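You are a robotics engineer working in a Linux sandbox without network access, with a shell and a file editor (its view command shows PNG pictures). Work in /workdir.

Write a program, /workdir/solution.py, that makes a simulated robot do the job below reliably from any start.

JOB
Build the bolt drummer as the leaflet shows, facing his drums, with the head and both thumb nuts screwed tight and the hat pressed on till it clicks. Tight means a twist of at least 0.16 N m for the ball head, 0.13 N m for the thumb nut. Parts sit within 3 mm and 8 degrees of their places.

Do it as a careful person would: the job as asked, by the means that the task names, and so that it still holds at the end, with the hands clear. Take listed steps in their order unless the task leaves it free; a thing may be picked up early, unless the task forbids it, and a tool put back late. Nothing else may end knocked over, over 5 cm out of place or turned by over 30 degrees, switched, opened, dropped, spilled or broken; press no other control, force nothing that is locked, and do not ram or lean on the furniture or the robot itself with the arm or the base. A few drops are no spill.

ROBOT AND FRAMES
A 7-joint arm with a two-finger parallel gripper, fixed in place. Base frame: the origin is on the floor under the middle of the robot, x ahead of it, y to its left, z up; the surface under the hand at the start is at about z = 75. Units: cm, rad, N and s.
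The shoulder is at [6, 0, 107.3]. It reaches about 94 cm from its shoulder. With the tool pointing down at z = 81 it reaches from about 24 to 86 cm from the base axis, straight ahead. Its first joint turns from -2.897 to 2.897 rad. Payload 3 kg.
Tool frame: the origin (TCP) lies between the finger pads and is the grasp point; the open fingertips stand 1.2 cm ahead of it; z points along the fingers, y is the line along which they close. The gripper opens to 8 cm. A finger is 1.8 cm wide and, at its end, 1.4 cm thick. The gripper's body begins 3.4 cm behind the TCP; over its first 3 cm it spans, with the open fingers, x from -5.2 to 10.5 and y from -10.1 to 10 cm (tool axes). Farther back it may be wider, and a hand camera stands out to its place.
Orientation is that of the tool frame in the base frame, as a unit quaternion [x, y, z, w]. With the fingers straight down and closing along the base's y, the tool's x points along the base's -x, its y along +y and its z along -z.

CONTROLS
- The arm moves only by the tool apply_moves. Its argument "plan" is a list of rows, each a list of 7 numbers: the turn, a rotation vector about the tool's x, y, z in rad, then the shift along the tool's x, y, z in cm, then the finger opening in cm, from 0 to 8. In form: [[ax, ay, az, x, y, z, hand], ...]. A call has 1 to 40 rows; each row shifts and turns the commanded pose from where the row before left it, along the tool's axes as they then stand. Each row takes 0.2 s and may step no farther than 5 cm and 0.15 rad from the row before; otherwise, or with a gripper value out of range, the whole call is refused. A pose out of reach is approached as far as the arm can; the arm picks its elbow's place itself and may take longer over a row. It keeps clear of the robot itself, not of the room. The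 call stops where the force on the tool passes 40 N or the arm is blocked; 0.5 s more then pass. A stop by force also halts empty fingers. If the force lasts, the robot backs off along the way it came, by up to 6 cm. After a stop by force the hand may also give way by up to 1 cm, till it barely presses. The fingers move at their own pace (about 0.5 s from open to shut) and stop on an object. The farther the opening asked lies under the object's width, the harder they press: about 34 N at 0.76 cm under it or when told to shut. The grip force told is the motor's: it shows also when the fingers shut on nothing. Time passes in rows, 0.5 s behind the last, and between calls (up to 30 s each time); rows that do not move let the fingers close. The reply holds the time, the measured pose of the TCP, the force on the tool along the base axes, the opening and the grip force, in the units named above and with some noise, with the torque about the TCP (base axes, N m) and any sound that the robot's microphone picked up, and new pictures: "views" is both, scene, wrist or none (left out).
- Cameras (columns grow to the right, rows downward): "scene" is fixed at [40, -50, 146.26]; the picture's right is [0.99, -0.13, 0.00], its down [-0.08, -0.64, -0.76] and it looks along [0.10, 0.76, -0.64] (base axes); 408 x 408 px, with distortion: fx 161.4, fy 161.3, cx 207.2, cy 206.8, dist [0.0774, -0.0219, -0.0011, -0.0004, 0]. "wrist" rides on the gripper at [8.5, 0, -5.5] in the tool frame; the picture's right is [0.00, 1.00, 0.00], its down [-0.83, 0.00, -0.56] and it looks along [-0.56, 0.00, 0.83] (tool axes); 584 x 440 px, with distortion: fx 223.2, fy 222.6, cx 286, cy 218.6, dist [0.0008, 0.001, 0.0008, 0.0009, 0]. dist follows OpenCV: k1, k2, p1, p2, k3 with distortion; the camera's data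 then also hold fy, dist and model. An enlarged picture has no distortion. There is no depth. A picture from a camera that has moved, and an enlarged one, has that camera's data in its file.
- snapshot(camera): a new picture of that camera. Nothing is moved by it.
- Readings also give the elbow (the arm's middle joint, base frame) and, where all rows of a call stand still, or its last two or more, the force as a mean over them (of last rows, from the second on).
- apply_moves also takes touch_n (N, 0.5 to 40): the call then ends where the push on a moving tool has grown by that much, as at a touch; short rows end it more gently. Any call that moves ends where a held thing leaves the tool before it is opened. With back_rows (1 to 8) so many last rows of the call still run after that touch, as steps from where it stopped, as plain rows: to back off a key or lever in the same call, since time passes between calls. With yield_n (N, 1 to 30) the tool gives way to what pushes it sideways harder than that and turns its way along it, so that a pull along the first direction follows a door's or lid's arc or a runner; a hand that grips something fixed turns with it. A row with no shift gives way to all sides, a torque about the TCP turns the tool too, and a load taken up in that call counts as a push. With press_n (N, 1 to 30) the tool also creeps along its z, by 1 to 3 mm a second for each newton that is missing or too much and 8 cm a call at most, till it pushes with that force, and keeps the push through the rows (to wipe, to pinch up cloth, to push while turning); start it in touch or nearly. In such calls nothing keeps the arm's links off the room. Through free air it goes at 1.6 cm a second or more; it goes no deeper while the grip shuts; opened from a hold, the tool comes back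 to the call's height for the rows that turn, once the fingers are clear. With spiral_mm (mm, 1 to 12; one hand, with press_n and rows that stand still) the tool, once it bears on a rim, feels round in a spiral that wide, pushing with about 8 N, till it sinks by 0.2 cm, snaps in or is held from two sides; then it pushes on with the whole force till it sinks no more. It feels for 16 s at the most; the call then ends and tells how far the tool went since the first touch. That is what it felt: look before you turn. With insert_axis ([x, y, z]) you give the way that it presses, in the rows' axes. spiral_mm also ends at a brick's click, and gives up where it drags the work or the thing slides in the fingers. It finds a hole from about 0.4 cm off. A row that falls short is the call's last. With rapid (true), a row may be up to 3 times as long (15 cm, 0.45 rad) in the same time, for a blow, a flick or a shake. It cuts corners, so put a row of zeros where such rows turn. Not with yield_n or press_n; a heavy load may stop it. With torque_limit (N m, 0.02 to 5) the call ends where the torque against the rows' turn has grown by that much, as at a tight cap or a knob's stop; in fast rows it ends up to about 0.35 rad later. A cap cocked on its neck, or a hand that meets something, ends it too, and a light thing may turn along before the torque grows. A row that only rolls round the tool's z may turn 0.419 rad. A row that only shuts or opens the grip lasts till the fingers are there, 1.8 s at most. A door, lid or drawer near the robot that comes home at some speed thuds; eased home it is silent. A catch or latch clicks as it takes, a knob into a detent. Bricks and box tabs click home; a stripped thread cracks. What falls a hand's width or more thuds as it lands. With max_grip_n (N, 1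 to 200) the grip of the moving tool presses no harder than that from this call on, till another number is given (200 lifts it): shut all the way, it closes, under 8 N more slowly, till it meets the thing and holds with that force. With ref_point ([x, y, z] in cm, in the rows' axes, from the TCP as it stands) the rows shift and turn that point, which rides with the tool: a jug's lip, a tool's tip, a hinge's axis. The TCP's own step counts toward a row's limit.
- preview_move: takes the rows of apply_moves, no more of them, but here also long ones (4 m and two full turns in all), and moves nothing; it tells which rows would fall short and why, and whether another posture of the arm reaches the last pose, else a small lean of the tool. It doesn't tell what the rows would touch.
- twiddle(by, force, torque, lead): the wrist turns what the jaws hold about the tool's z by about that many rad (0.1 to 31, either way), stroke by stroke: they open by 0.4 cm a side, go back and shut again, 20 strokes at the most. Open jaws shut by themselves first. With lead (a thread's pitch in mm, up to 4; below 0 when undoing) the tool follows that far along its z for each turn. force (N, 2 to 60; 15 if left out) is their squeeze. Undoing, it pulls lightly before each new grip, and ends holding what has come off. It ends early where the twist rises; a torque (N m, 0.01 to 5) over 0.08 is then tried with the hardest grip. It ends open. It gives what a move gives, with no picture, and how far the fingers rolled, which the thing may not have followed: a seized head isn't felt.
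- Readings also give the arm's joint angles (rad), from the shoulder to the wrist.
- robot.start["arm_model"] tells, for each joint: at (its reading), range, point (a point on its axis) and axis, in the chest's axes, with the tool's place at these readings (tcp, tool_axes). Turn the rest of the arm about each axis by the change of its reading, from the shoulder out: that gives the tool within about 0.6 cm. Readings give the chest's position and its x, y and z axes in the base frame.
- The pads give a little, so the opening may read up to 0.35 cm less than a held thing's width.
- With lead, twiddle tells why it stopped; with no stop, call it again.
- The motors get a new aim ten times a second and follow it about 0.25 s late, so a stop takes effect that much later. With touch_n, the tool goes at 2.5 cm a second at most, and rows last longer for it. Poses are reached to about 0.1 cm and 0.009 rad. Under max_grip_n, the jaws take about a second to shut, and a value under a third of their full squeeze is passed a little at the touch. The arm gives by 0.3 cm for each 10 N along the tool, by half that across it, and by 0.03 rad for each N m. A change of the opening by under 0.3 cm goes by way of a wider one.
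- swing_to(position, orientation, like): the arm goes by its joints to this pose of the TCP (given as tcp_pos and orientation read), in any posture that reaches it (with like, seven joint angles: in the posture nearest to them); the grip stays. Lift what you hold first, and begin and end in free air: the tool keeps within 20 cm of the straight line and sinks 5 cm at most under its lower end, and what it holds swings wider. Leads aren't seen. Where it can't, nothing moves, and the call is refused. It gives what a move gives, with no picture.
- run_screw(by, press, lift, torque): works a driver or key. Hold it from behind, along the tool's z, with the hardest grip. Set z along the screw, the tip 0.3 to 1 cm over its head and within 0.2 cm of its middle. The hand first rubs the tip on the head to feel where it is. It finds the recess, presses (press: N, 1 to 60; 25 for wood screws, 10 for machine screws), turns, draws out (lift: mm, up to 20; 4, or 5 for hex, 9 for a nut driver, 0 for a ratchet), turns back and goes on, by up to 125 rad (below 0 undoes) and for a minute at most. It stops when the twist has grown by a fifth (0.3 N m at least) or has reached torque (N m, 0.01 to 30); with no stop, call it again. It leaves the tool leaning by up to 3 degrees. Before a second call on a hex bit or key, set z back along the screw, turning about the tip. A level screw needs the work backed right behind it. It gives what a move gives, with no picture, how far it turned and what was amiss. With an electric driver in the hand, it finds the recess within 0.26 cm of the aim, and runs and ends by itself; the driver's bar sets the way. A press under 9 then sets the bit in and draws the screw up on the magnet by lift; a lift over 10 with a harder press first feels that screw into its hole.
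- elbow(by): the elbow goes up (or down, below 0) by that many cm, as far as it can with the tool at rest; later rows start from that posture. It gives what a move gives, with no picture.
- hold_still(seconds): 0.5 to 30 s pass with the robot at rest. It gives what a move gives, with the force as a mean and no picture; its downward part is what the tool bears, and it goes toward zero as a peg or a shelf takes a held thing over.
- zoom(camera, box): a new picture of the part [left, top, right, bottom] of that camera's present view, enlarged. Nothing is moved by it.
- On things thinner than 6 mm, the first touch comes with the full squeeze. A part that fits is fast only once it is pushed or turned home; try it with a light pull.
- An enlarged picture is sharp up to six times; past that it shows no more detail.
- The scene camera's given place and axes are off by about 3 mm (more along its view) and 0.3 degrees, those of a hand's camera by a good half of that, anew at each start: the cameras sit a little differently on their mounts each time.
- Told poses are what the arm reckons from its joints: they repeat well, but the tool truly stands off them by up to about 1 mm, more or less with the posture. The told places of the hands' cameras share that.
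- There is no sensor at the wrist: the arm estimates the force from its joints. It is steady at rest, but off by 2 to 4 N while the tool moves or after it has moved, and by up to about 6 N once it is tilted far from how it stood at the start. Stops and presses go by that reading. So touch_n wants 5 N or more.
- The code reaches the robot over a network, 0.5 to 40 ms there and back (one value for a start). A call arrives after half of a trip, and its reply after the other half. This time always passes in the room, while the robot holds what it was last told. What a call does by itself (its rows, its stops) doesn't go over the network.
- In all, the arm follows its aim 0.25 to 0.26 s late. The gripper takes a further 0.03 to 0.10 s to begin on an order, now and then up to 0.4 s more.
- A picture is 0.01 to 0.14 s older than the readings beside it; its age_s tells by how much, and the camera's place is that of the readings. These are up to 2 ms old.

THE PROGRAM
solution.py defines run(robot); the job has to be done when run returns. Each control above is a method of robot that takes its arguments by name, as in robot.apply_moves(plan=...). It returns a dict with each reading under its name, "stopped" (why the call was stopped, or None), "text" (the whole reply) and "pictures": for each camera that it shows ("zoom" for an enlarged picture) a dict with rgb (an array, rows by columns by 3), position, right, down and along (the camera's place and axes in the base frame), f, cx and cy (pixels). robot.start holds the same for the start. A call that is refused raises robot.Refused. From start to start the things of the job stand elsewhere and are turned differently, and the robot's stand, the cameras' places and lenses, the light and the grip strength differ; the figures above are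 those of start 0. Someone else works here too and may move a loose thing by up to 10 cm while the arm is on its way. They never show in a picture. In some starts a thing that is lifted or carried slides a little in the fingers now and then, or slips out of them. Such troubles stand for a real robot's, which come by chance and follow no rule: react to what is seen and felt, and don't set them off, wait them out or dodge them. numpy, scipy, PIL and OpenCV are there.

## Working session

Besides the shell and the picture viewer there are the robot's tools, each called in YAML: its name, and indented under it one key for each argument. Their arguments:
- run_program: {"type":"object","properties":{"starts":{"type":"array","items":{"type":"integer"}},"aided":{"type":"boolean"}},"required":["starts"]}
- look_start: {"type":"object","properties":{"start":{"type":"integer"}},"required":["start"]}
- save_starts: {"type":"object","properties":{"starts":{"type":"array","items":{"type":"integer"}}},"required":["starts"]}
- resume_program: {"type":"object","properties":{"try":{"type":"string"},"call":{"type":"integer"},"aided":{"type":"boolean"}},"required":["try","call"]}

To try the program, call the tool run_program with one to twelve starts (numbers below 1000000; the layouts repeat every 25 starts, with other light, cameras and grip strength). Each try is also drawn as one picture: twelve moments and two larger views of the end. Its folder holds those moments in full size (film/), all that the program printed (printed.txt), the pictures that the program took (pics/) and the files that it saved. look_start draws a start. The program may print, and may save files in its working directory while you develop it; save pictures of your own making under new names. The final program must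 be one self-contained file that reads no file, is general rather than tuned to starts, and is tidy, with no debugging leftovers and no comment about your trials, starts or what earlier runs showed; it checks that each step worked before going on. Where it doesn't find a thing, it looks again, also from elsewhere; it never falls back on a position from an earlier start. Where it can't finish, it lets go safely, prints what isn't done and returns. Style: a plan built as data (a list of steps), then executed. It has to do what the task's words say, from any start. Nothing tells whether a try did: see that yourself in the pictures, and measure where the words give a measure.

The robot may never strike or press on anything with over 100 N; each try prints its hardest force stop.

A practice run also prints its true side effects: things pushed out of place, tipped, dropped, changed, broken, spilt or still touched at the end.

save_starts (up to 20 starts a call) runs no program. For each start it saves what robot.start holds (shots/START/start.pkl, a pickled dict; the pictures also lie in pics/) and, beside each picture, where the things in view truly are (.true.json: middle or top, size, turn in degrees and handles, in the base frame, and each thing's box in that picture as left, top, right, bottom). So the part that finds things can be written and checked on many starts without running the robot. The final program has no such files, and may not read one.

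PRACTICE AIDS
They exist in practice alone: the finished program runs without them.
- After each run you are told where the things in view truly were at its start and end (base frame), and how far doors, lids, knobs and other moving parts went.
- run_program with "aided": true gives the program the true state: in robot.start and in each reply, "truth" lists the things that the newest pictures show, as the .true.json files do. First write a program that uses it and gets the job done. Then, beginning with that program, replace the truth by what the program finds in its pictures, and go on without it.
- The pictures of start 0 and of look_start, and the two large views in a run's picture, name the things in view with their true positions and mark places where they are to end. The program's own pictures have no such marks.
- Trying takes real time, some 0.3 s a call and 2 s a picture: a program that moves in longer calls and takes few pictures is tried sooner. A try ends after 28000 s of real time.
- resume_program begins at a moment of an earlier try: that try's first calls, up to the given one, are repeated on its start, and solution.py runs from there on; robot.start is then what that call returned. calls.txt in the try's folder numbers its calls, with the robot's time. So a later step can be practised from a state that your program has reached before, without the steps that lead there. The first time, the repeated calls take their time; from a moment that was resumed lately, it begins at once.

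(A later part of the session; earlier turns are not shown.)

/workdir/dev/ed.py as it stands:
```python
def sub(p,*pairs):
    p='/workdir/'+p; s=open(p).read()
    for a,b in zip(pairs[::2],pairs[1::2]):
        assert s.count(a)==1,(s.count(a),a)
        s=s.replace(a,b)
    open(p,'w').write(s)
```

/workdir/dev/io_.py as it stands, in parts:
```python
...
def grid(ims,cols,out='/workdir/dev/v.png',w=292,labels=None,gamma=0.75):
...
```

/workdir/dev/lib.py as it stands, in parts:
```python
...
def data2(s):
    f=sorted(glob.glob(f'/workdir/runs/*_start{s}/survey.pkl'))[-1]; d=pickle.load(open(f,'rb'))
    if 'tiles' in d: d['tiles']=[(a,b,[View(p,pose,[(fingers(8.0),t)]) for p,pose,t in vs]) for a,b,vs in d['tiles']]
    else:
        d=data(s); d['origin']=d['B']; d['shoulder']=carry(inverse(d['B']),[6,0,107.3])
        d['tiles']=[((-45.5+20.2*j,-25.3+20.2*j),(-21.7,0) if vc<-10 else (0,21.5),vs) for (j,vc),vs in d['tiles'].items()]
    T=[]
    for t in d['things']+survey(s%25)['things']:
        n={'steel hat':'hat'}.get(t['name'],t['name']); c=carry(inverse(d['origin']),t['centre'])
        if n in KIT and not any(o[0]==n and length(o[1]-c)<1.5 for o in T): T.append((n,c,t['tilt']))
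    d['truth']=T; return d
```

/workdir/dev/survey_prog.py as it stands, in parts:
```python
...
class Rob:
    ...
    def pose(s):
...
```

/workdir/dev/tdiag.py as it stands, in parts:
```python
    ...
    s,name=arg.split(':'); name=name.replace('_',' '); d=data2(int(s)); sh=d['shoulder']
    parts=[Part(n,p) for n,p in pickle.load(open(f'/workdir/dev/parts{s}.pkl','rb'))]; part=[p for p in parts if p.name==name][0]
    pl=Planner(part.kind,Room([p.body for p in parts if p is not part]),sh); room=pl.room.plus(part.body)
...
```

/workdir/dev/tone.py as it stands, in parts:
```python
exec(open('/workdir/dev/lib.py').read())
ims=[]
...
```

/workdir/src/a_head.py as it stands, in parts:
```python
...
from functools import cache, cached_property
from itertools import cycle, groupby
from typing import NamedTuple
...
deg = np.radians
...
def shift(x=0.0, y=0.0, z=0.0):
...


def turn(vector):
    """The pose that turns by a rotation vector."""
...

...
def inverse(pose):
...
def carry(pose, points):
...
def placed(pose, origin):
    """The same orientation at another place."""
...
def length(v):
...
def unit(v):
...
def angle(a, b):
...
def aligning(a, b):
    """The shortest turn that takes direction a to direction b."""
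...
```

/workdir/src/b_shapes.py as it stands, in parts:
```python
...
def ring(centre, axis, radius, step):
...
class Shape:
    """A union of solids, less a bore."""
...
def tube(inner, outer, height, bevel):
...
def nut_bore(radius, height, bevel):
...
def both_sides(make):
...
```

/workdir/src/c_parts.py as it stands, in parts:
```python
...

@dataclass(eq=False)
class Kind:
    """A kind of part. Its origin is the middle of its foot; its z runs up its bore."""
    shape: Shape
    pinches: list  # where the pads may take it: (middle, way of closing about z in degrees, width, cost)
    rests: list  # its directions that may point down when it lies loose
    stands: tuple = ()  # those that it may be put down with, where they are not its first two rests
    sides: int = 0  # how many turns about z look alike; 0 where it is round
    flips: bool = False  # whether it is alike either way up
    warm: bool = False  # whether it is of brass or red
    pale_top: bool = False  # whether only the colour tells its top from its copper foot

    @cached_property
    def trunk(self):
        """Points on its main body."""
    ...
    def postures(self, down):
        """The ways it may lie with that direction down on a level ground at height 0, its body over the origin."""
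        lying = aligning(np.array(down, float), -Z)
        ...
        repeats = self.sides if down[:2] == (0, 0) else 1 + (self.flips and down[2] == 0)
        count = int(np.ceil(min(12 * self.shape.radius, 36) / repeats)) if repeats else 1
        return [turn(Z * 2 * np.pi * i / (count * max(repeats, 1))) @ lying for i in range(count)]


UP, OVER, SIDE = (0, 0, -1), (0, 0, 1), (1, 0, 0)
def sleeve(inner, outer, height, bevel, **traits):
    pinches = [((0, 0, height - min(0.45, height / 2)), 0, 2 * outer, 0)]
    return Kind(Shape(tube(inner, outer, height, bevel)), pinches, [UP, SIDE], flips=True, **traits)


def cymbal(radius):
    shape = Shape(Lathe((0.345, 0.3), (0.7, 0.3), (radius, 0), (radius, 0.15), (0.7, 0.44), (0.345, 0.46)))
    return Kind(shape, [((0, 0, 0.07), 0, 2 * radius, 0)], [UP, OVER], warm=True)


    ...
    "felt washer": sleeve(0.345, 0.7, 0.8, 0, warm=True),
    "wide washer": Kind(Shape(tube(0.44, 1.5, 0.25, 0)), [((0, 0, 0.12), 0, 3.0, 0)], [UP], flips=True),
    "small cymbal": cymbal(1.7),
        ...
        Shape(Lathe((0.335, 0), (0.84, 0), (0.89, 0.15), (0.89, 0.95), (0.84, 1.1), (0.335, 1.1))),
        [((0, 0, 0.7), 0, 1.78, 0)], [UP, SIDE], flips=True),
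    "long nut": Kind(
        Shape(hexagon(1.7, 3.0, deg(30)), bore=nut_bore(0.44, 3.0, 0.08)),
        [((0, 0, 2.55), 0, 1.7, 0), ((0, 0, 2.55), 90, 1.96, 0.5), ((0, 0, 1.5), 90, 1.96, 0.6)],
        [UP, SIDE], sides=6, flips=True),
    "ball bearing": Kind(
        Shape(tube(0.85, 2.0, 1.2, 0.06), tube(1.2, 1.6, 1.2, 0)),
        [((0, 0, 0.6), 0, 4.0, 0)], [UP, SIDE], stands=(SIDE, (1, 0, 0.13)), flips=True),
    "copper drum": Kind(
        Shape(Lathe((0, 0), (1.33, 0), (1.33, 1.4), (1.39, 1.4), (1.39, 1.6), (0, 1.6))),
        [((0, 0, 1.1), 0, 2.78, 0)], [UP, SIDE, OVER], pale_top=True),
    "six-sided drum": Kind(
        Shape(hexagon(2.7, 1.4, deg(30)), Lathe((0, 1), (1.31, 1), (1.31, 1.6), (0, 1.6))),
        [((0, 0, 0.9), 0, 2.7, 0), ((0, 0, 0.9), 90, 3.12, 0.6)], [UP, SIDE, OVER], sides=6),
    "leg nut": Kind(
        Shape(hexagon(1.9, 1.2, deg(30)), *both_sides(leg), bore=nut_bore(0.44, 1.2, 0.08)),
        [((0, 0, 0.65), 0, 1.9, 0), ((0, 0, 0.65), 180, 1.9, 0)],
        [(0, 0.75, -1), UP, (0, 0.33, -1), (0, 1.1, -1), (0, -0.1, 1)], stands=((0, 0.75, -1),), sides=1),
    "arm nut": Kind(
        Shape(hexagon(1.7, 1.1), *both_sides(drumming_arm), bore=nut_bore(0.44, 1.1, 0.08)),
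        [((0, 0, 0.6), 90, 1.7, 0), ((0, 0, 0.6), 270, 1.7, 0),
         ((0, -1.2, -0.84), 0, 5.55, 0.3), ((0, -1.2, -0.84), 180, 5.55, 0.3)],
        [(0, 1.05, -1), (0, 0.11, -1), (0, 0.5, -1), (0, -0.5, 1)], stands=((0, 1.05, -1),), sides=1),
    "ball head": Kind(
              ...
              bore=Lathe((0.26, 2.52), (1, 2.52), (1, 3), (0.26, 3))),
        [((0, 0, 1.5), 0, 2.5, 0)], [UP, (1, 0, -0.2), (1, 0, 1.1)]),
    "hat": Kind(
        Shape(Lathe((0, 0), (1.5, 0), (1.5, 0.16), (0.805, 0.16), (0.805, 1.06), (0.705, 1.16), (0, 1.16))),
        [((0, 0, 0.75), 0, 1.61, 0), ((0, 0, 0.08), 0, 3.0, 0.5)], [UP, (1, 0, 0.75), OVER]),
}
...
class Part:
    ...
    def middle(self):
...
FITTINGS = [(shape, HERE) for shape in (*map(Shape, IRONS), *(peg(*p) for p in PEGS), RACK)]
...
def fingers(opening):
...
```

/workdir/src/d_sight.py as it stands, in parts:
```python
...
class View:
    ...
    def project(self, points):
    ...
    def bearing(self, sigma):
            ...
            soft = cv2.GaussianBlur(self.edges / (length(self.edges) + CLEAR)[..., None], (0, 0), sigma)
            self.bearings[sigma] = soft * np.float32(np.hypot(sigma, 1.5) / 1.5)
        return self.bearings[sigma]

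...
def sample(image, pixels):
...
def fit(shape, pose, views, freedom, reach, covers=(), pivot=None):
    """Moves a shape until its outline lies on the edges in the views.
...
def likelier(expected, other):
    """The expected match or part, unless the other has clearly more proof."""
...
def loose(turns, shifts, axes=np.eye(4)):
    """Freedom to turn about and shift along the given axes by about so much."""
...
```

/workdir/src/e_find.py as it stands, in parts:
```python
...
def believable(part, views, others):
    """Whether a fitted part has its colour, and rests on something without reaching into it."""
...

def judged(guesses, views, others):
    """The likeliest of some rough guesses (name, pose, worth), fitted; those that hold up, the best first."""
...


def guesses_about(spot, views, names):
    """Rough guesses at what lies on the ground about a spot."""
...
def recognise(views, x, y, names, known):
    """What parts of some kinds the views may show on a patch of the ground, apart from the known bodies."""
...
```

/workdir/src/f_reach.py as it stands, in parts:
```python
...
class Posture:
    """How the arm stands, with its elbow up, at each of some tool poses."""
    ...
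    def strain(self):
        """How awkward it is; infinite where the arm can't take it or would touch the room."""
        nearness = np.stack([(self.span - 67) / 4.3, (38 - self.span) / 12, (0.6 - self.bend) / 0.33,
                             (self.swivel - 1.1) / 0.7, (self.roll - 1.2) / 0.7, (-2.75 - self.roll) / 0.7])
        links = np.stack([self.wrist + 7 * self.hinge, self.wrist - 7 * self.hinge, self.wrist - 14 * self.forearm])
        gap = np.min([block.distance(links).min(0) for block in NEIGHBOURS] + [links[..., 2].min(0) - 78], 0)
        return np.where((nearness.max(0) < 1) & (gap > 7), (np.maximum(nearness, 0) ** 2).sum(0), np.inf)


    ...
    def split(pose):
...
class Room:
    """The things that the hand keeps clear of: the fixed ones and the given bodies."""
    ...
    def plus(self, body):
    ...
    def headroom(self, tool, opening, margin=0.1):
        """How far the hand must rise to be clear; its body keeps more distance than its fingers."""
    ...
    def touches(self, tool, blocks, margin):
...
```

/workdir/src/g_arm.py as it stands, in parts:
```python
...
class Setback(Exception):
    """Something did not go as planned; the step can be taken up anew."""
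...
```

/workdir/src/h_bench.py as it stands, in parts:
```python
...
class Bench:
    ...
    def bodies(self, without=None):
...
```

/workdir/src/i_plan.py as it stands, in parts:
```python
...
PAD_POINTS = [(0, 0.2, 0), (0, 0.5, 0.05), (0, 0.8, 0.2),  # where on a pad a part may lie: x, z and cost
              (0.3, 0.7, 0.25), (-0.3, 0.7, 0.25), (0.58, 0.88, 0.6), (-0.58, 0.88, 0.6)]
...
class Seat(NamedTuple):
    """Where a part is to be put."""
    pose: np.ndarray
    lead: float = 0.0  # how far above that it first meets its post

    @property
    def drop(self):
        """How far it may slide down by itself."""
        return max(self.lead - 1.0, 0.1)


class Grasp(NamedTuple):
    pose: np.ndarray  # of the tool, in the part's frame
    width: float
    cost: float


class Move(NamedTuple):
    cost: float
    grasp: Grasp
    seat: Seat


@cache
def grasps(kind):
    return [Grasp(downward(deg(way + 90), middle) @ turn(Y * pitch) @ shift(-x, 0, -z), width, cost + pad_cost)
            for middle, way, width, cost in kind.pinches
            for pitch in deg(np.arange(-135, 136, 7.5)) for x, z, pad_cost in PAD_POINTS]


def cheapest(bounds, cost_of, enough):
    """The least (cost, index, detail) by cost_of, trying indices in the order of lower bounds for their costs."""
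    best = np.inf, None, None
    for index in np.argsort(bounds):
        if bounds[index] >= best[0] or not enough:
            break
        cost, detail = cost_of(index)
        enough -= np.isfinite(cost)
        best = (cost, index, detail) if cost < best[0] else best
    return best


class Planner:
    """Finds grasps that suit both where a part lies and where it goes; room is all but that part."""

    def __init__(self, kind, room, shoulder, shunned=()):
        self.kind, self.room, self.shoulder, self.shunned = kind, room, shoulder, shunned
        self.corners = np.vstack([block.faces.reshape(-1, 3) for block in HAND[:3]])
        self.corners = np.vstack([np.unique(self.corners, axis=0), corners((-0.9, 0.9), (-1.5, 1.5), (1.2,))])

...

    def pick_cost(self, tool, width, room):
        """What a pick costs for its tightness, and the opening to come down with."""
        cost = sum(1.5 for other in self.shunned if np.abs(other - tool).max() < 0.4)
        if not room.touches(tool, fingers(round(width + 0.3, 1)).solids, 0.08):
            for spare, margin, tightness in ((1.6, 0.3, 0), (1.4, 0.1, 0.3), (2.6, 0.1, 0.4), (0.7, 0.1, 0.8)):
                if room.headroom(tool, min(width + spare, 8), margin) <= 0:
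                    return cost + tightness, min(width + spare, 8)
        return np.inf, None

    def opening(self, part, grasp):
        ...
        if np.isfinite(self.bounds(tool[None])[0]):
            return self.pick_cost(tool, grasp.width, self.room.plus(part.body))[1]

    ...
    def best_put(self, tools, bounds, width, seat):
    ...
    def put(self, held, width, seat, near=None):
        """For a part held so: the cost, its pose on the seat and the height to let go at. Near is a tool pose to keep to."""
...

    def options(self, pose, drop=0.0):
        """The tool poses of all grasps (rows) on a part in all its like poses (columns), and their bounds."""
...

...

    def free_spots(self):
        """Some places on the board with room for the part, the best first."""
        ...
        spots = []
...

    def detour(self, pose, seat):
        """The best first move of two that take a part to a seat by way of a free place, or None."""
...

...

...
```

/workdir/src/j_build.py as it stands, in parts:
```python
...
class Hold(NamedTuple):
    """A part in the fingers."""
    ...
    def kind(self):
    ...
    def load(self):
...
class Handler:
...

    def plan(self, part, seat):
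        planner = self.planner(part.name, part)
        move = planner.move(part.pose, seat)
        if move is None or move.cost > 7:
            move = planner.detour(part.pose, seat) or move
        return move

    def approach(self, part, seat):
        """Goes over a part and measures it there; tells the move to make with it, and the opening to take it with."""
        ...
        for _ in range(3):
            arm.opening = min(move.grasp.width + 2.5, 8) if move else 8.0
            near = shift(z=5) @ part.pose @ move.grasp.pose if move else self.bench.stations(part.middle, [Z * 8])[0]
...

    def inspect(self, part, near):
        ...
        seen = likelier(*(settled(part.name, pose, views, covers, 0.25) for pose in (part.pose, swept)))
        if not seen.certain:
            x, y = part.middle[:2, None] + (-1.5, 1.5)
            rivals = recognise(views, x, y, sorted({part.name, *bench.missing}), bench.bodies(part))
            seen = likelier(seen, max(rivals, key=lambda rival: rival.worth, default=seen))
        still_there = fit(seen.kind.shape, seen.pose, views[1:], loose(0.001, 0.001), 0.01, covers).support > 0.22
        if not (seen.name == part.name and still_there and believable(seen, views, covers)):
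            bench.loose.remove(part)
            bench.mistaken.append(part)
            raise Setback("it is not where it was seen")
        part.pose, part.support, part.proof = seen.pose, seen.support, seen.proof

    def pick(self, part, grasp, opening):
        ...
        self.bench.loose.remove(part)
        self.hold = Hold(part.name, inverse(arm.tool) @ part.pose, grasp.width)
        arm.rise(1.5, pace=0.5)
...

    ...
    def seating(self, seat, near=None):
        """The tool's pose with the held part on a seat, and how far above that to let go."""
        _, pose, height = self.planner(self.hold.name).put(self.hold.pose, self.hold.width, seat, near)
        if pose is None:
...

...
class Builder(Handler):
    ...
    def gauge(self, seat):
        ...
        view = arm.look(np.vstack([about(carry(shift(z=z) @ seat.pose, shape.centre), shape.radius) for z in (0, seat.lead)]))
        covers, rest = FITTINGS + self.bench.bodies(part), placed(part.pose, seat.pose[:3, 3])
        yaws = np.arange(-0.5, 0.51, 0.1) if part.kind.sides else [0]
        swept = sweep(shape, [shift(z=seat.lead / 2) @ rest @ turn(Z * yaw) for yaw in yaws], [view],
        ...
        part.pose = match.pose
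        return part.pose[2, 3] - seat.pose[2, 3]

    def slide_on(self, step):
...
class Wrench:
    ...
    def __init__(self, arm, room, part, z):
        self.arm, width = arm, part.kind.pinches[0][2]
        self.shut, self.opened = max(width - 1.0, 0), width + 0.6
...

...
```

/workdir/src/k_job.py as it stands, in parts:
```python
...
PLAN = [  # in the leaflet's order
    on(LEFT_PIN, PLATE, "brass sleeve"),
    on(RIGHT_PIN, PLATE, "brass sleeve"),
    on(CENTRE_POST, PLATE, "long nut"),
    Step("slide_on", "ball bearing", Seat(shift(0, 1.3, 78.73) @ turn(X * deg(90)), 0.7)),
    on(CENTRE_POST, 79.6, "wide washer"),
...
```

View /workdir/dev/v.png

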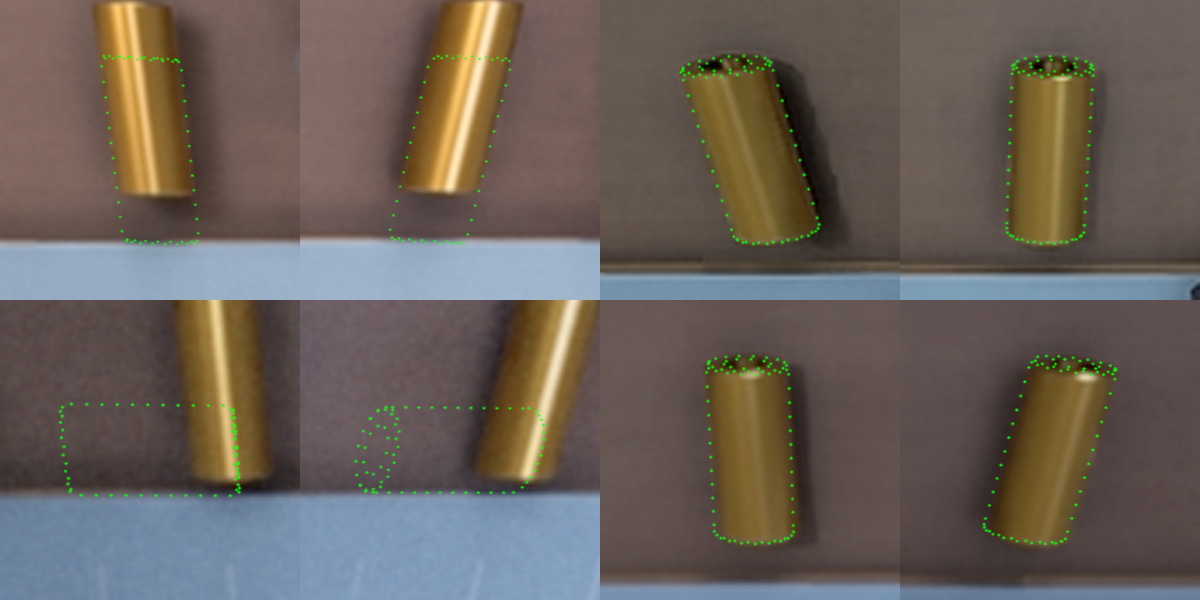

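```bash
cd /workdir && cat > /tmp/e4.py <<'EOF'
import sys; sys.path.insert(0,'/workdir/dev')
from ed import sub
sub('src/d_sight.py',"            self.bearings[sigma] = soft * np.float32(np.hypot(sigma, 1.5) / 1.5)\n",
"            self.bearings[sigma] = soft / np.maximum(length(soft), np.float32(1.5 / np.hypot(sigma, 1.5)))[..., None]\n")
sub('src/c_parts.py',"min(12 * self.shape.radius, 36)","min(16 * self.shape.radius, 36)")
sub('src/f_reach.py','''        nearness = np.stack([(self.span - 67) / 4.3, (38 - self.span) / 12, (0.6 - self.bend) / 0.33,
                             (self.swivel - 1.1) / 0.7, (self.roll - 1.2) / 0.7, (-2.75 - self.roll) / 0.7])
''','''        nearness = np.stack([(self.span - 67) / 4.8, (38 - self.span) / 12, (0.6 - self.bend) / 0.4,
                             (self.swivel - 1.1) / 0.85, (self.roll - 1.2) / 0.8, (-2.75 - self.roll) / 0.8])
        strain = (1.3 * np.maximum(nearness, 0) ** 2 + 100 * np.maximum(nearness - 0.75, 0) ** 2).sum(0)
''',"(np.maximum(nearness, 0) ** 2).sum(0), np.inf)","strain, np.inf)")
sub('src/i_plan.py','''    lead: float = 0.0  # how far above that it first meets its post

    @property
    def drop(self):
        """How far it may slide down by itself."""
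        return max(self.lead - 1.0, 0.1)
''','''    lead: float = 0.0  # how far above that it first meets its post
    slack: float = 0.0

    @property
    def drop(self):
        """How far it may slide down by itself."""
        return max(self.lead - 1.0, 0.1) + self.slack
''')
sub('src/j_build.py',".put(self.hold.pose, self.hold.width, seat, near)",".put(self.hold.pose, self.hold.width, seat._replace(slack=0.3), near)",
'''        covers, rest = FITTINGS + self.bench.bodies(part), placed(part.pose, seat.pose[:3, 3])
''','''        covers = FITTINGS + self.bench.bodies(part)
        rest = shift(*carry(seat.pose, Z * part.kind.height / 2) - part.middle) @ part.pose
''',"        return part.pose[2, 3] - seat.pose[2, 3]\n","        return part.middle[2] - carry(rest, Z * part.kind.height / 2)[2]\n",
'''        if not seen.certain:
            x, y = part.middle[:2, None] + (-1.5, 1.5)
            rivals = recognise(views, x, y, sorted({part.name, *bench.missing}), bench.bodies(part))
            seen = likelier(seen, max(rivals, key=lambda rival: rival.worth, default=seen))
        still_there = fit(seen.kind.shape, seen.pose, views[1:], loose(0.001, 0.001), 0.01, covers).support > 0.22
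        if not (seen.name == part.name and still_there and believable(seen, views, covers)):
            bench.loose.remove(part)
            bench.mistaken.append(part)
            raise Setback("it is not where it was seen")
''','''        rivals = judged(guesses_about(part.middle, views, sorted(set(bench.unbuilt))), views, covers, 3)
        seen = likelier(seen, rivals[0]) if rivals else seen
        still_there = fit(seen.kind.shape, seen.pose, views[1:], loose(0.001, 0.001), 0.01, covers).support > 0.22
        if not (still_there and believable(seen, views, covers)):
            bench.strike_off(part)
            raise Setback("it is not where it was seen")
        if seen.name != part.name:
            bench.strike_off(part)
            self.last_seen = bench.enter(seen)
            raise Setback(f"that is a {seen.name}")
''')
sub('src/e_find.py','def judged(guesses, views, others):','def judged(guesses, views, others, count=7):','[:7]','[:count]')
sub('src/h_bench.py','''    @property
    def missing(self):
        return list((Counter(self.names) - Counter(part.name for part in self.loose + self.built)).elements())
''','''    @property
    def unbuilt(self):
        return Counter(self.names) - Counter(part.name for part in self.built)

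    @property
    def missing(self):
        return list((self.unbuilt - Counter(part.name for part in self.loose)).elements())

    def strike_off(self, part):
        self.loose.remove(part)
        self.mistaken.append(part)

    def enter(self, part):
        """Lists a part as loose; where that is one too many, the least likely other goes, and its place is told."""
        others = sorted((other for other in self.loose if other.name == part.name), key=lambda other: other.worth)
        self.loose.append(part)
        if len(others) >= self.unbuilt[part.name]:
            self.strike_off(others[0])
            return others[0].middle
''')
EOF
python3 /tmp/e4.py; export OMP_NUM_THREADS=1 OPENBLAS_NUM_THREADS=1
(timeout 280 python3 dev/tfind.py 8 20 24 5 2 > /tmp/f1.txt 2>&1; grep -v 'thumb\|hat  ' /tmp/f1.txt ) & timeout 500 python3 dev/tplan.py 0 1 3 4 6 7 9 10 11 12 13 14 15 16 17 18 19 21 22 23 2>&1 | cut -c1-175 | grep -v '^time\|direct cost [23]'; wait
```

```text
== start 0 [  7. -48. 107.]
ball bearing   DETOUR(direct None) to [ 17. -11.  78.] [-0.9  0.4 -0.1] cost 3.9 g 0.60 w 4.0 | lean 45 span 39 b 1.02 sw 0.2 r 0.1 | lean 38c span 36 b 0.71 sw 1.2 r -2.8 h 0
== start 1 [-13. -48. 107.]
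leg nut        DETOUR(direct None) to [17.  1. 76.] [-0.3  0.5  0.8] cost 2.3 g 0.60 w 1.9 | lean 25c span 65 b 0.40 sw 0.0 r -0.0 | lean 31c span 49 b 0.50 sw 1.2 r -2.2 h 0.
arm nut        DETOUR(direct 8.8) to [16.  3. 76.] [ 0.6 -0.4  0.7] cost 0.7 g 0.50 w 5.55 | lean 7 span 54 b 0.67 sw 0.1 r -0.4 | lean 6 span 51 b 0.50 sw 0.2 r -1.3 h 0.0 t 
ball head      direct cost 1.3 g 0.25 w 2.5 | lean 15c span 55 b 0.38 sw 0.5 r 1.2 | lean 15c span 49 b 0.61 sw 0.4 r -1.7 h 0.0 t 5.3
== start 3 [  3. -66. 107.]
leg nut        NONE [-28.4  13.4  76.7] [-0.29 -0.4   0.87] 0.1
== start 4 [  2. -53. 107.]
brass sleeve   direct cost 5.8 g 0.60 w 1.2 | lean 43 span 45 b 1.12 sw 0.2 r -0.1 | lean 45c span 47 b 0.61 sw 1.8 r -2.6 h 1.9 t 0.1
ball bearing   DETOUR(direct None) to [20.  6. 78.] [-1.  -0.2 -0.1] cost 3.8 g 0.60 w 4.0 | lean 45 span 46 b 1.06 sw 0.7 r -0.3 | lean 38c span 62 b 1.21 sw 0.6 r -2.5 h 0.0
leg nut        direct cost 6.7 g 0.20 w 1.9 | lean 6 span 64 b 0.77 sw 0.1 r 1.5 | lean 30c span 59 b 0.22 sw 0.0 r 0.0 h 1.8 t 0.3
arm nut        NONE [30.6 -1.7 76.6] [0.7  0.1  0.71] 4.7
== start 6 [  2. -63. 107.]
leg nut        NONE [-28.4   7.9  76.8] [-0.59  0.11  0.8 ] 7.7
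== start 7 [  2. -63. 107.]
== start 9 [  8. -61. 107.]
leg nut        NONE [-29.4  12.5  76.6] [-0.54 -0.15  0.83] 0.1
arm nut        NONE [ 29.6 -17.4  76. ] [ 0.33 -0.63  0.7 ] 8.1
== start 10 [ -3. -48. 107.]
arm nut        direct cost 6.8 g 0.90 w 5.55 | lean 23 span 48 b 0.23 sw 1.2 r 1.5 | lean 23c span 54 b 0.30 sw 0.0 r -0.0 h 0.0 t 0.0
== start 11 [  7. -58. 107.]
leg nut        NONE [-26.4  17.7  76.1] [-0.59  0.28  0.76] 3.2
== start 12 [ 17. -53. 107.]
leg nut        NONE [-13.5  18.5  76.2] [-0.24  0.65  0.73] 8.4
== start 13 [  2. -53. 107.]
long nut       NONE [-8.  17.5 75.8] [-0.09  1.    0.01] 33.2
leg nut        direct cost 5.3 g 0.60 w 1.9 | lean 7c span 55 b 0.43 sw 0.0 r -0.0 | lean 30 span 60 b 0.24 sw 0.0 r -3.1 h 1.7 t 0.1
== start 14 [ -3. -58. 107.]
== start 15 [  3. -52. 107.]
thumb nut      NONE [ 27.4 -16.8  75.5] [ 0.22 -0.02  0.98] 2.5
== start 16 [ 17. -58. 107.]
brass sleeve   direct cost 4.9 g 0.60 w 1.2 | lean 43 span 51 b 1.23 sw 0.0 r -0.0 | lean 45c span 52 b 0.60 sw 1.6 r -2.4 h 2.1 t 0.1
== start 17 [  7. -58. 107.]
leg nut        DETOUR(direct None) to [15. -1. 76.] [-0.5  0.3  0.8] cost 10.0 g 0.60 w 1.9 | lean 31c span 72 b 1.06 sw 0.6 r -1.6 | lean 31c span 50 b 0.57 sw 1.1 r -2.2 h 0
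== start 18 [ 13. -61. 107.]
long nut       NONE [-28.9  17.2  75.9] [-0.02  1.    0.01] 5.9
leg nut        DETOUR(direct None) to [16.  1. 76.] [ 0.6 -0.   0.8] cost 4.1 g 0.60 w 1.9 | lean 24 span 71 b 0.77 sw 0.4 r -2.1 | lean 31 span 56 b 0.80 sw 0.8 r -0.9 h 0.0 
== start 19 [ -2. -51. 107.]
leg nut        NONE [-30.1   8.3  76.7] [-0.68 -0.28  0.68] 5.0
== start 21 [-21. -52. 107.]
== start 22 [ -3. -58. 107.]
leg nut        NONE [-27.4  12.   76.9] [-0.33  0.49  0.81] 7.3
== start 23 [ 13. -62. 107.]
leg nut        NONE [-13.   15.6  76. ] [0.49 0.48 0.73] 3.3
== start 8 time 44.3 spots 28 parts 18 truth 16
ok  six-sided drum  [-22.3 -16.9  75.7] tilt 0/0 sup 0.65 proof 21.2 ('copper drum', 0.85)
MISS brass sleeve [-18.2 -16.4  75.4] 90
== start 20 time 53.2 spots 39 parts 19 truth 20
MISS ball bearing [ 14.9 -16.6  76.9] 0
== start 24 time 36.3 spots 24 parts 20 truth 18
ok  arm nut         [ 16.3 -15.4  77.1] tilt 49/55 sup 0.46 proof 29.1 None
== start 5 time 35.7 spots 24 parts 20 truth 17
ok  brass sleeve    [-18.9 -16.1  75.7] tilt 90/90 sup 0.27 proof 2.5 None
== start 2 time 40.7 spots 27 parts 20 truth 18
ok  six-sided drum  [-18.8 -11.6  76.4] tilt 0/0 sup 0.59 proof 21.2 ('copper drum', 0.67)
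ok  felt washer     [-7.5 -6.9 76.8] tilt 4/0 sup 0.73 proof 11.2 ('brass sleeve', 0.07)
```

```bash
cd /workdir && export OMP_NUM_THREADS=1 OPENBLAS_NUM_THREADS=1; cat > dev/tshow.py <<'EOF'
exec(open('/workdir/dev/lib.py').read())
ims=[];L=[]
for arg in sys.argv[1:]:
    s,name=arg.split(':'); name=name.replace('_',' '); d=data2(int(s))
    p=[Part(n,q) for n,q in pickle.load(open(f'/workdir/dev/parts{s}.pkl','rb')) if n==name][-1]; c=carry(p.pose,p.kind.shape.centre)
    a,b,vs=[t for t in d['tiles'] if t[0][0]<c[0]<t[0][1] and t[1][0]<c[1]<t[1][1]][0]
    v=min(vs,key=lambda v:length((v.eye-c)[:2]))
    g=np.stack(np.meshgrid(np.linspace(-6,6,300),np.linspace(6,-6,300),[0.]),-1)[:,:,0]+c
    im=sample(v.rgb,v.project(g)).copy(); w=unit((d['shoulder']-c)[:2]); cv2.line(im,(150+int(110*w[0]),150-int(110*w[1])),(150+int(150*w[0]),150-int(150*w[1])),(0,255,0),2)
    ims.append(im); L.append(f"{s} r{length((d['shoulder']-c)[:2]):.0f} {c.round(0)[:2]}")
grid(ims,5,w=250,labels=L)
EOF
python3 dev/tshow.py 3:leg_nut 6:leg_nut 9:leg_nut 11:leg_nut 12:leg_nut 19:leg_nut 22:leg_nut 23:leg_nut 1:leg_nut 17:leg_nut 4:arm_nut 9:arm_nut 13:long_nut 18:long_nut 15:thumb_nut
```

```text
(no output)
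```

View /workdir/dev/v.png

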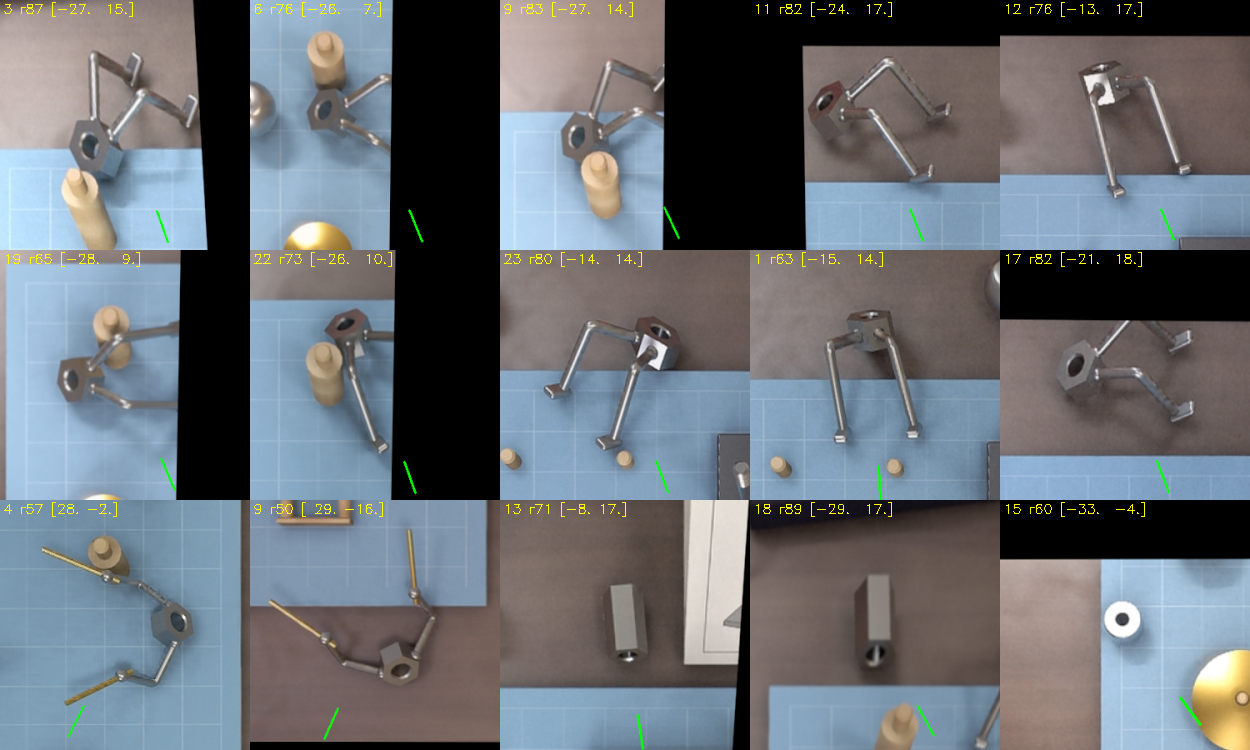

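```bash
cd /workdir && cat > /tmp/e5.py <<'EOF'
import sys,re; sys.path.insert(0,'/workdir/dev')
from ed import sub
sub('src/c_parts.py','''@dataclass(eq=False)
class Kind:''','''class Pinch(NamedTuple):
    """Where the pads may take a part."""
    middle: tuple
    way: np.ndarray  # of closing
    width: float
    cost: float = 0.0
    skew: float = 0.0  # how far the part turns as the fingers close


@dataclass(eq=False)
class Kind:''',
"    pinches: list  # where the pads may take it: (middle, way of closing about z in degrees, width, cost)\n","    pinches: list\n",
"    stands: tuple = ()","    handles: tuple = ()  # more pinches, good enough to move it to a better place\n    stands: tuple = ()",
'''    pinches = [((0, 0, height - min(0.45, height / 2)), 0, 2 * outer, 0)]
    return Kind(Shape(tube(inner, outer, height, bevel)), pinches, [UP, SIDE], flips=True, **traits)
''','''    return Kind(Shape(tube(inner, outer, height, bevel)), [Pinch(Z * (height - min(0.45, height / 2)), X, 2 * outer)],
                [UP, SIDE], [Pinch(Z * height / 2, Z, height, 1)], flips=True, **traits)
''',"[((0, 0, 0.07), 0, 2 * radius, 0)]","[Pinch(Z * 0.07, X, 2 * radius)]",
'''KIT = {''','''def limb_pinches(rods):
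    """Pinches across single rods."""
    return [Pinch(rod.a + share * (rod.b - rod.a), way, 2 * rod.radius, 1.5) for rod in rods for share in (0.3, 0.75)
            for way in ring(np.zeros(3), unit(rod.b - rod.a), 1, 0.35)[0][:9]]


LEGS, ARMS = both_sides(leg), both_sides(drumming_arm)
KIT = {''',
"[((0, 0, 0.12), 0, 3.0, 0)]","[Pinch(Z * 0.12, X, 3.0)]",
"[((0, 0, 0.7), 0, 1.78, 0)]","[Pinch(Z * 0.7, X, 1.78)]",
'''[((0, 0, 2.55), 0, 1.7, 0), ((0, 0, 2.55), 90, 1.96, 0.5), ((0, 0, 1.5), 90, 1.96, 0.6)],
        [UP, SIDE], sides=6''','''[Pinch(Z * 2.55, X, 1.7), Pinch(Z * 2.55, Y, 1.96, 0.5), Pinch(Z * 1.5, Y, 1.96, 0.6)],
        [UP, SIDE], [Pinch(Z * 1.5, Z, 3.0, 1), *(Pinch(Z * 2.2, Y, 1.96, 2, skew) for skew in deg([-28, -14, 14, 28]))],
        sides=6''',
"[((0, 0, 0.6), 0, 4.0, 0)]","[Pinch(Z * 0.6, X, 4.0)]",
"[((0, 0, 1.1), 0, 2.78, 0)]","[Pinch(Z * 1.1, X, 2.78)]",
"[((0, 0, 0.9), 0, 2.7, 0), ((0, 0, 0.9), 90, 3.12, 0.6)]","[Pinch(Z * 0.9, X, 2.7), Pinch(Z * 0.9, Y, 3.12, 0.6)]",
'''*both_sides(leg), bore=nut_bore(0.44, 1.2, 0.08)),
        [((0, 0, 0.65), 0, 1.9, 0), ((0, 0, 0.65), 180, 1.9, 0)],
        [(0, 0.75, -1), UP, (0, 0.33, -1), (0, 1.1, -1), (0, -0.1, 1)], stands''','''*LEGS, bore=nut_bore(0.44, 1.2, 0.08)),
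        [Pinch(Z * 0.65, X, 1.9)], [(0, 0.75, -1), UP, (0, 0.33, -1), (0, 1.1, -1), (0, -0.1, 1)],
        [Pinch((0, -3.05, 0.4), X, 3.36, 0.6), *limb_pinches(LEGS[:2] + LEGS[3:5])], stands''',
'''*both_sides(drumming_arm), bore=nut_bore(0.44, 1.1, 0.08)),
        [((0, 0, 0.6), 90, 1.7, 0), ((0, 0, 0.6), 270, 1.7, 0),
         ((0, -1.2, -0.84), 0, 5.55, 0.3), ((0, -1.2, -0.84), 180, 5.55, 0.3)],
        [(0, 1.05, -1), (0, 0.11, -1), (0, 0.5, -1), (0, -0.5, 1)], stands''','''*ARMS, bore=nut_bore(0.44, 1.1, 0.08)),
        [Pinch(Z * 0.6, Y, 1.7), Pinch((0, -1.2, -0.84), X, 5.55, 0.3)],
        [(0, 1.05, -1), (0, 0.11, -1), (0, 0.5, -1), (0, -0.5, 1)],
        limb_pinches(ARMS[:2] + ARMS[5:7]), stands''',
"[((0, 0, 1.5), 0, 2.5, 0)]","[Pinch(Z * 1.5, X, 2.5)]",
"[((0, 0, 0.75), 0, 1.61, 0), ((0, 0, 0.08), 0, 3.0, 0.5)]","[Pinch(Z * 0.75, X, 1.61), Pinch(Z * 0.08, X, 3.0, 0.5)]")
s=open('/workdir/src/i_plan.py').read()
a=s.index('class Grasp'); b=s.index('def cheapest')
s=s[:a]+'''class Grasp(NamedTuple):
    pose: np.ndarray  # of the tool as it comes, in the part's frame
    closed: np.ndarray  # the same, once the part has settled between the fingers
    width: float
    span: float  # what the fingers must go round
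    cost: float


class Move(NamedTuple):
    cost: float
    grasp: Grasp
    seat: Seat


def grasps_at(kind, pinches, pitch_step, pad_points):
    grasps = []
    for middle, way, width, cost, skew in pinches:
        span = width / np.cos(skew) + 2 * abs(np.tan(skew))
        for side in (1, -1) if kind.sides == 1 else (1,):
            across = shift(*middle) @ aligning(Y, side * way)
            skewed = shift(*middle) @ turn(np.cross(way, Z) * skew) @ shift(*np.negative(middle))
            for pitch, (x, z, pad_cost) in product(deg(np.arange(0, 360, pitch_step)), pad_points):
                closed = across @ turn(Y * pitch) @ shift(-x, 0, -z)
                grasps.append(Grasp(skewed @ closed, closed, width, span, cost + pad_cost))
    return grasps


@cache
def sure_grasps(kind):
    return grasps_at(kind, kind.pinches, 7.5, PAD_POINTS)


@cache
def all_grasps(kind):
    return sure_grasps(kind) + grasps_at(kind, kind.handles, 10, PAD_POINTS[1:3] + PAD_POINTS[5:])


'''+s[b:]
a=s.index('    def options'); b=s.index('    def free_spots')
s=s[:a]+'''    def options(self, pose, tools, drop=0.0):
        """Some tool poses in the part's frame (rows), on a part in all its like poses (columns), and their bounds."""
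        tools = (pose @ self.kind.alike)[None] @ np.reshape(tools, (-1, 1, 4, 4))
        return tools, self.bounds(tools, drop)

    def picks(self, pose, grasps):
        tools, bounds = self.options(pose, [grasp.pose for grasp in grasps])
        bounds += np.array([[grasp.cost] for grasp in grasps])
        fair, room = np.flatnonzero(np.isfinite(bounds).any(1)), self.room.plus((self.kind.shape, pose))

        @cache
        def best(index):
            g = fair[index]
            cost, i, _ = cheapest(bounds[g], lambda i: (bounds[g, i] + self.pick_cost(tools[g, i], grasps[g], room)[0], 0), 5)
            alike = self.kind.alike[i or 0]
            return cost, grasps[g]._replace(pose=alike @ grasps[g].pose, closed=alike @ grasps[g].closed)

        return Picks([grasps[g] for g in fair], bounds[fair].min(1), best)

    def floor(self, picks, seat):
        """The least that a move with one of some picks to a seat may cost."""
        bounds = self.options(seat.pose, [grasp.closed for grasp in picks.grasps], seat.drop)[1]
        return (picks.bounds + bounds.min(1)).min(initial=np.inf)

    def move(self, picks, seat):
        """The best move with one of some picks straight to a seat, or None."""
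        tools, bounds = self.options(seat.pose, [grasp.closed for grasp in picks.grasps], seat.drop)

        def cost_of(g):
            putting = self.best_put(tools[g], bounds[g], picks.grasps[g].width, seat)[0]
            picking, grasp = picks.best(g) if np.isfinite(putting) else (np.inf, None)
            return picking + putting, grasp

        cost, _, grasp = cheapest(picks.bounds + bounds.min(1), cost_of, 25)
        return grasp and Move(cost, grasp, seat)

'''+s[b:]
a=s.index('    def detour')
s=s[:a]+'''    def detour(self, picks, seat):
        """The best first move of two that take the part to a seat by way of a free place, at the cost of both."""
        stands = [self.kind.postures(down) for down in self.kind.stands or self.kind.rests[:2]]
        stops = [Seat(shift(*spot) @ posture) for spot in self.free_spots()
                 for postures in stands for posture in postures[::1 + len(postures) // 14]]
        onward = [self.picks(stop.pose, sure_grasps(self.kind)) for stop in stops]

        def cost_of(i):
            first = self.move(picks, stops[i])
            second = first and self.move(onward[i], seat)
            return (first.cost + second.cost, first) if second else (np.inf, None)

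        floors = np.array([self.floor(picks, stop) + self.floor(again, seat) for stop, again in zip(stops, onward)])
        cost, _, first = cheapest(floors, cost_of, 3)
        return first and first._replace(cost=cost)

    def plan(self, pose, seat):
        """The next move to make with a part that is to go to a seat, or None."""
        direct = self.move(self.picks(pose, sure_grasps(self.kind)), seat)
        if direct and direct.cost < 6:
            return direct
        detour = self.detour(self.picks(pose, all_grasps(self.kind)), seat)
        return detour if not direct or detour and detour.cost + 1 < direct.cost else direct
'''
open('/workdir/src/i_plan.py','w').write(s)
sub('src/i_plan.py','''class Move(NamedTuple):''','''class Picks(NamedTuple):
    """The grasps that may suit a part where it lies."""
    grasps: list
    bounds: np.ndarray  # the least that each may cost
    best: callable  # tells for an index the true cost, and the grasp at the best of the part's like sides


class Move(NamedTuple):''',
'def pick_cost(self, tool, width, room):','def pick_cost(self, tool, grasp, room):',
'''        if not room.touches(tool, fingers(round(width + 0.3, 1)).solids, 0.08):
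''','''        if not room.touches(tool, fingers(round(grasp.span + 0.3, 1)).solids, 0.08):
''','''                if room.headroom(tool, min(width + spare, 8), margin) <= 0:
                    return cost + tightness, min(width + spare, 8)
''','''                if grasp.span + spare <= 8.2 and room.headroom(tool, min(grasp.span + spare, 8), margin) <= 0:
                    return cost + tightness, min(grasp.span + spare, 8)
''',"self.pick_cost(tool, grasp.width, self.room.plus","self.pick_cost(tool, grasp, self.room.plus")
sub('src/a_head.py','cycle, groupby','cycle, groupby, product')
sub('src/j_build.py','''    def plan(self, part, seat):
        planner = self.planner(part.name, part)
        move = planner.move(part.pose, seat)
        if move is None or move.cost > 7:
            move = planner.detour(part.pose, seat) or move
        return move

''','''    def plan(self, part, seat):
        return self.planner(part.name, part).plan(part.pose, seat)

''',"min(move.grasp.width + 2.5, 8)","min(move.grasp.span + 2.5, 8)",
"Hold(part.name, inverse(arm.tool) @ part.pose, grasp.width)","Hold(part.name, inverse(arm.tool) @ tool @ inverse(grasp.closed), grasp.width)",
"part.kind.pinches[0][2]","part.kind.pinches[0].width")
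EOF
python3 /tmp/e5.py; cat > dev/tplan.py <<'EOF'
exec(open('/workdir/dev/lib.py').read())
import time
def lean(T): return round(np.degrees(angle(T[:3,2],-Z)))
def desc(T,sh):
    P=Posture(T,sh); return f"lean {lean(T)}{'c' if T[2,0]<-.1 else ''} sp {P.span:.1f} b {P.bend:.2f} sw {P.swivel:.1f} r {P.roll:.1f}"
only=[a.replace('_',' ') for a in sys.argv[1:] if not a.isdigit() and a!='-v']
for s in map(int,[a for a in sys.argv[1:] if a.isdigit()]):
    try: sh=pickle.load(open(f'/workdir/dev/sh{s}.pkl','rb'))
    except: sh=data2(s)['shoulder']; pickle.dump(sh,open(f'/workdir/dev/sh{s}.pkl','wb'))
    loose_=[Part(n,p) for n,p in pickle.load(open(f'/workdir/dev/parts{s}.pkl','rb'))]; built=[]
    for st in PLAN:
        part=next((p for p in loose_ if p.name==st.name),None)
        if part:
            loose_.remove(part)
        if part and (not only or st.name in only):
            pl=Planner(part.kind,Room([p.body for p in loose_+built]),sh); t=time.time(); m=pl.plan(part.pose,st.seat)
            if m is None: print(s,f'{st.name:14s} NONE',part.middle.round(1),part.pose[:3,2].round(2),round(time.time()-t,1))
            else:
                c,pose,h=pl.put(inverse(m.grasp.closed),m.grasp.width,m.seat); tag='direct' if m.seat is st.seat else 'DETOUR'
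                if '-v' in sys.argv or m.cost>4 or tag!='direct' or time.time()-t>6: print(s,f'{st.name:14s}',tag,f'cost {m.cost:.1f} g {m.grasp.cost:.2f} w {m.grasp.width:.2f} |',desc(part.pose@m.grasp.pose,sh),'|',desc(pose@m.grasp.closed,sh),f'h {h:.1f} t {time.time()-t:.0f}',flush=True)
        built.append(Part(st.name,st.seat.pose))
EOF
export OMP_NUM_THREADS=1 OPENBLAS_NUM_THREADS=1
timeout 560 python3 dev/tplan.py 0 1 2 3 4 5 6 7 8 9 10 11 12 > /tmp/p1.txt 2>&1 & timeout 560 python3 dev/tplan.py 13 14 15 16 17 18 19 20 21 22 23 24 > /tmp/p2.txt 2>&1; wait; cat /tmp/p1.txt /tmp/p2.txt
```

```text
0 ball bearing   DETOUR cost 4.8 g 0.60 w 4.00 | lean 45 sp 38.8 b 1.02 sw 0.2 r 0.1 | lean 38c sp 35.8 b 0.71 sw 1.2 r -2.8 h 0.0 t 4
1 leg nut        DETOUR cost 3.8 g 0.65 w 3.36 | lean 3 sp 55.2 b 0.65 sw 0.0 r -0.0 | lean 3 sp 49.2 b 0.49 sw 0.1 r -1.7 h 0.0 t 2
1 arm nut        DETOUR cost 3.2 g 0.50 w 5.55 | lean 7 sp 53.8 b 0.67 sw 0.1 r -0.4 | lean 6 sp 50.8 b 0.50 sw 0.2 r -1.3 h 0.0 t 1
2 arm nut        DETOUR cost 4.5 g 2.10 w 0.39 | lean 18 sp 64.6 b 0.93 sw 0.4 r -0.7 | lean 18 sp 67.2 b 1.23 sw 0.1 r -2.0 h 0.0 t 1
2 ball head      NONE [-9.7 16.4 76.3] [-0.01  0.06  1.  ] 3.0
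3 leg nut        DETOUR cost 6.1 g 2.10 w 0.46 | lean 31 sp 69.9 b 0.54 sw 0.5 r 0.7 | lean 32c sp 55.3 b 0.88 sw 0.7 r -2.6 h 0.0 t 1
4 brass sleeve   direct cost 5.8 g 0.60 w 1.20 | lean 43 sp 45.5 b 1.12 sw 0.2 r -0.1 | lean 45c sp 47.1 b 0.61 sw 1.8 r -2.6 h 1.9 t 0
4 ball bearing   DETOUR cost 3.9 g 0.60 w 4.00 | lean 45 sp 45.9 b 1.06 sw 0.7 r -0.3 | lean 38c sp 61.5 b 1.21 sw 0.6 r -2.5 h 0.0 t 2
4 leg nut        DETOUR cost 2.7 g 0.20 w 1.90 | lean 6 sp 63.7 b 0.77 sw 0.1 r 1.5 | lean 7 sp 46.6 b 0.54 sw 0.1 r 0.3 h 0.0 t 1
4 arm nut        DETOUR cost 5.1 g 2.10 w 0.39 | lean 18 sp 52.7 b 0.80 sw 0.3 r 0.9 | lean 17 sp 44.7 b 0.57 sw 0.6 r 0.6 h 0.0 t 1
5 brass sleeve   direct cost 4.4 g 0.60 w 1.20 | lean 45 sp 42.0 b 1.08 sw 0.2 r -0.1 | lean 45c sp 52.3 b 0.88 sw 1.2 r -2.4 h 0.3 t 0
5 long nut       DETOUR cost 6.9 g 0.70 w 1.96 | lean 2 sp 57.2 b 0.60 sw 0.1 r -0.2 | lean 0 sp 58.0 b 0.63 sw 0.0 r -2.1 h 0.0 t 2
5 leg nut        direct cost 5.3 g 0.25 w 1.90 | lean 1 sp 47.6 b 0.44 sw 0.0 r -0.6 | lean 38 sp 52.5 b 0.25 sw 1.7 r 1.1 h 1.1 t 0
5 arm nut        DETOUR cost 3.4 g 0.50 w 5.55 | lean 3 sp 50.4 b 0.43 sw 0.1 r 0.3 | lean 6 sp 57.0 b 0.60 sw 0.2 r -1.6 h 0.0 t 0
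6 leg nut        DETOUR cost 2.3 g 0.65 w 3.36 | lean 3 sp 67.1 b 0.88 sw 0.1 r -1.0 | lean 3 sp 54.3 b 0.60 sw 0.1 r -1.9 h 0.1 t 1
8 leg nut        DETOUR cost 3.0 g 0.65 w 3.36 | lean 15 sp 63.4 b 1.07 sw 0.1 r -1.0 | lean 7 sp 46.1 b 0.54 sw 0.2 r 0.6 h 0.0 t 1
9 leg nut        DETOUR cost 4.7 g 2.10 w 0.46 | lean 16 sp 68.9 b 0.73 sw 0.3 r -0.8 | lean 26 sp 51.6 b 0.90 sw 0.5 r 1.1 h 0.0 t 1
9 arm nut        DETOUR cost 5.1 g 2.10 w 0.39 | lean 18 sp 46.4 b 0.72 sw 0.2 r -1.4 | lean 18 sp 60.4 b 1.03 sw 0.1 r -1.9 h 0.0 t 1
10 arm nut        DETOUR cost 3.5 g 0.50 w 5.55 | lean 7 sp 47.4 b 0.55 sw 0.1 r -0.5 | lean 6 sp 47.3 b 0.45 sw 0.2 r -1.2 h 0.0 t 1
11 leg nut        DETOUR cost 4.3 g 1.55 w 0.46 | lean 14c sp 67.5 b 0.64 sw 0.0 r -0.5 | lean 22c sp 50.2 b 0.63 sw 0.7 r 1.5 h 0.0 t 1
12 leg nut        DETOUR cost 4.3 g 1.55 w 0.46 | lean 12 sp 62.2 b 0.50 sw 0.0 r -3.0 | lean 18 sp 50.2 b 0.52 sw 0.7 r 1.1 h 0.0 t 2
13 long nut       NONE [-8.  17.5 75.8] [-0.09  1.    0.01] 19.5
13 leg nut        direct cost 5.3 g 0.60 w 1.90 | lean 7c sp 54.8 b 0.43 sw 0.0 r -0.0 | lean 30 sp 59.5 b 0.24 sw 0.0 r -3.1 h 1.7 t 0
15 thumb nut      NONE [ 27.4 -16.8  75.5] [ 0.22 -0.02  0.98] 1.7
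16 brass sleeve   direct cost 4.9 g 0.60 w 1.20 | lean 43 sp 51.2 b 1.23 sw 0.0 r -0.0 | lean 45c sp 51.8 b 0.60 sw 1.6 r -2.4 h 2.1 t 0
17 leg nut        DETOUR cost 4.0 g 1.55 w 0.46 | lean 16c sp 66.8 b 0.57 sw 0.1 r -0.8 | lean 16c sp 51.4 b 0.68 sw 0.4 r 1.3 h 0.0 t 2
18 long nut       NONE [-28.9  17.2  75.9] [-0.02  1.    0.01] 1.0
18 leg nut        DETOUR cost 3.6 g 0.65 w 3.36 | lean 16 sp 70.3 b 0.83 sw 0.3 r -2.2 | lean 23 sp 57.9 b 0.81 sw 0.6 r 1.0 h 0.0 t 1
19 leg nut        DETOUR cost 4.9 g 1.70 w 0.46 | lean 19 sp 54.8 b 0.39 sw 0.7 r -0.8 | lean 2 sp 48.2 b 0.46 sw 0.0 r -1.0 h 0.0 t 3
20 long nut       direct cost 4.6 g 0.60 w 1.70 | lean 30 sp 70.8 b 0.46 sw 0.1 r -3.3 | lean 30 sp 68.2 b 1.38 sw 0.4 r -0.6 h 1.1 t 0
22 leg nut        DETOUR cost 3.0 g 1.20 w 3.36 | lean 6 sp 65.3 b 0.98 sw 0.0 r -0.2 | lean 7 sp 49.4 b 0.53 sw 0.2 r -1.2 h 0.0 t 1
23 leg nut        DETOUR cost 6.7 g 0.65 w 3.36 | lean 47 sp 68.8 b 0.92 sw 1.1 r -1.2 | lean 53 sp 59.1 b 1.22 sw 1.0 r 0.7 h 0.0 t 3
24 leg nut        DETOUR cost 4.4 g 1.55 w 0.46 | lean 15 sp 69.6 b 0.71 sw 0.0 r -1.5 | lean 14 sp 43.6 b 0.60 sw 0.3 r 1.3 h 0.0 t 1
24 arm nut        DETOUR cost 5.5 g 2.10 w 0.39 | lean 11 sp 32.0 b 0.36 sw 0.1 r -1.9 | lean 18 sp 56.0 b 0.91 sw 0.2 r -2.1 h 0.0 t 1
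```

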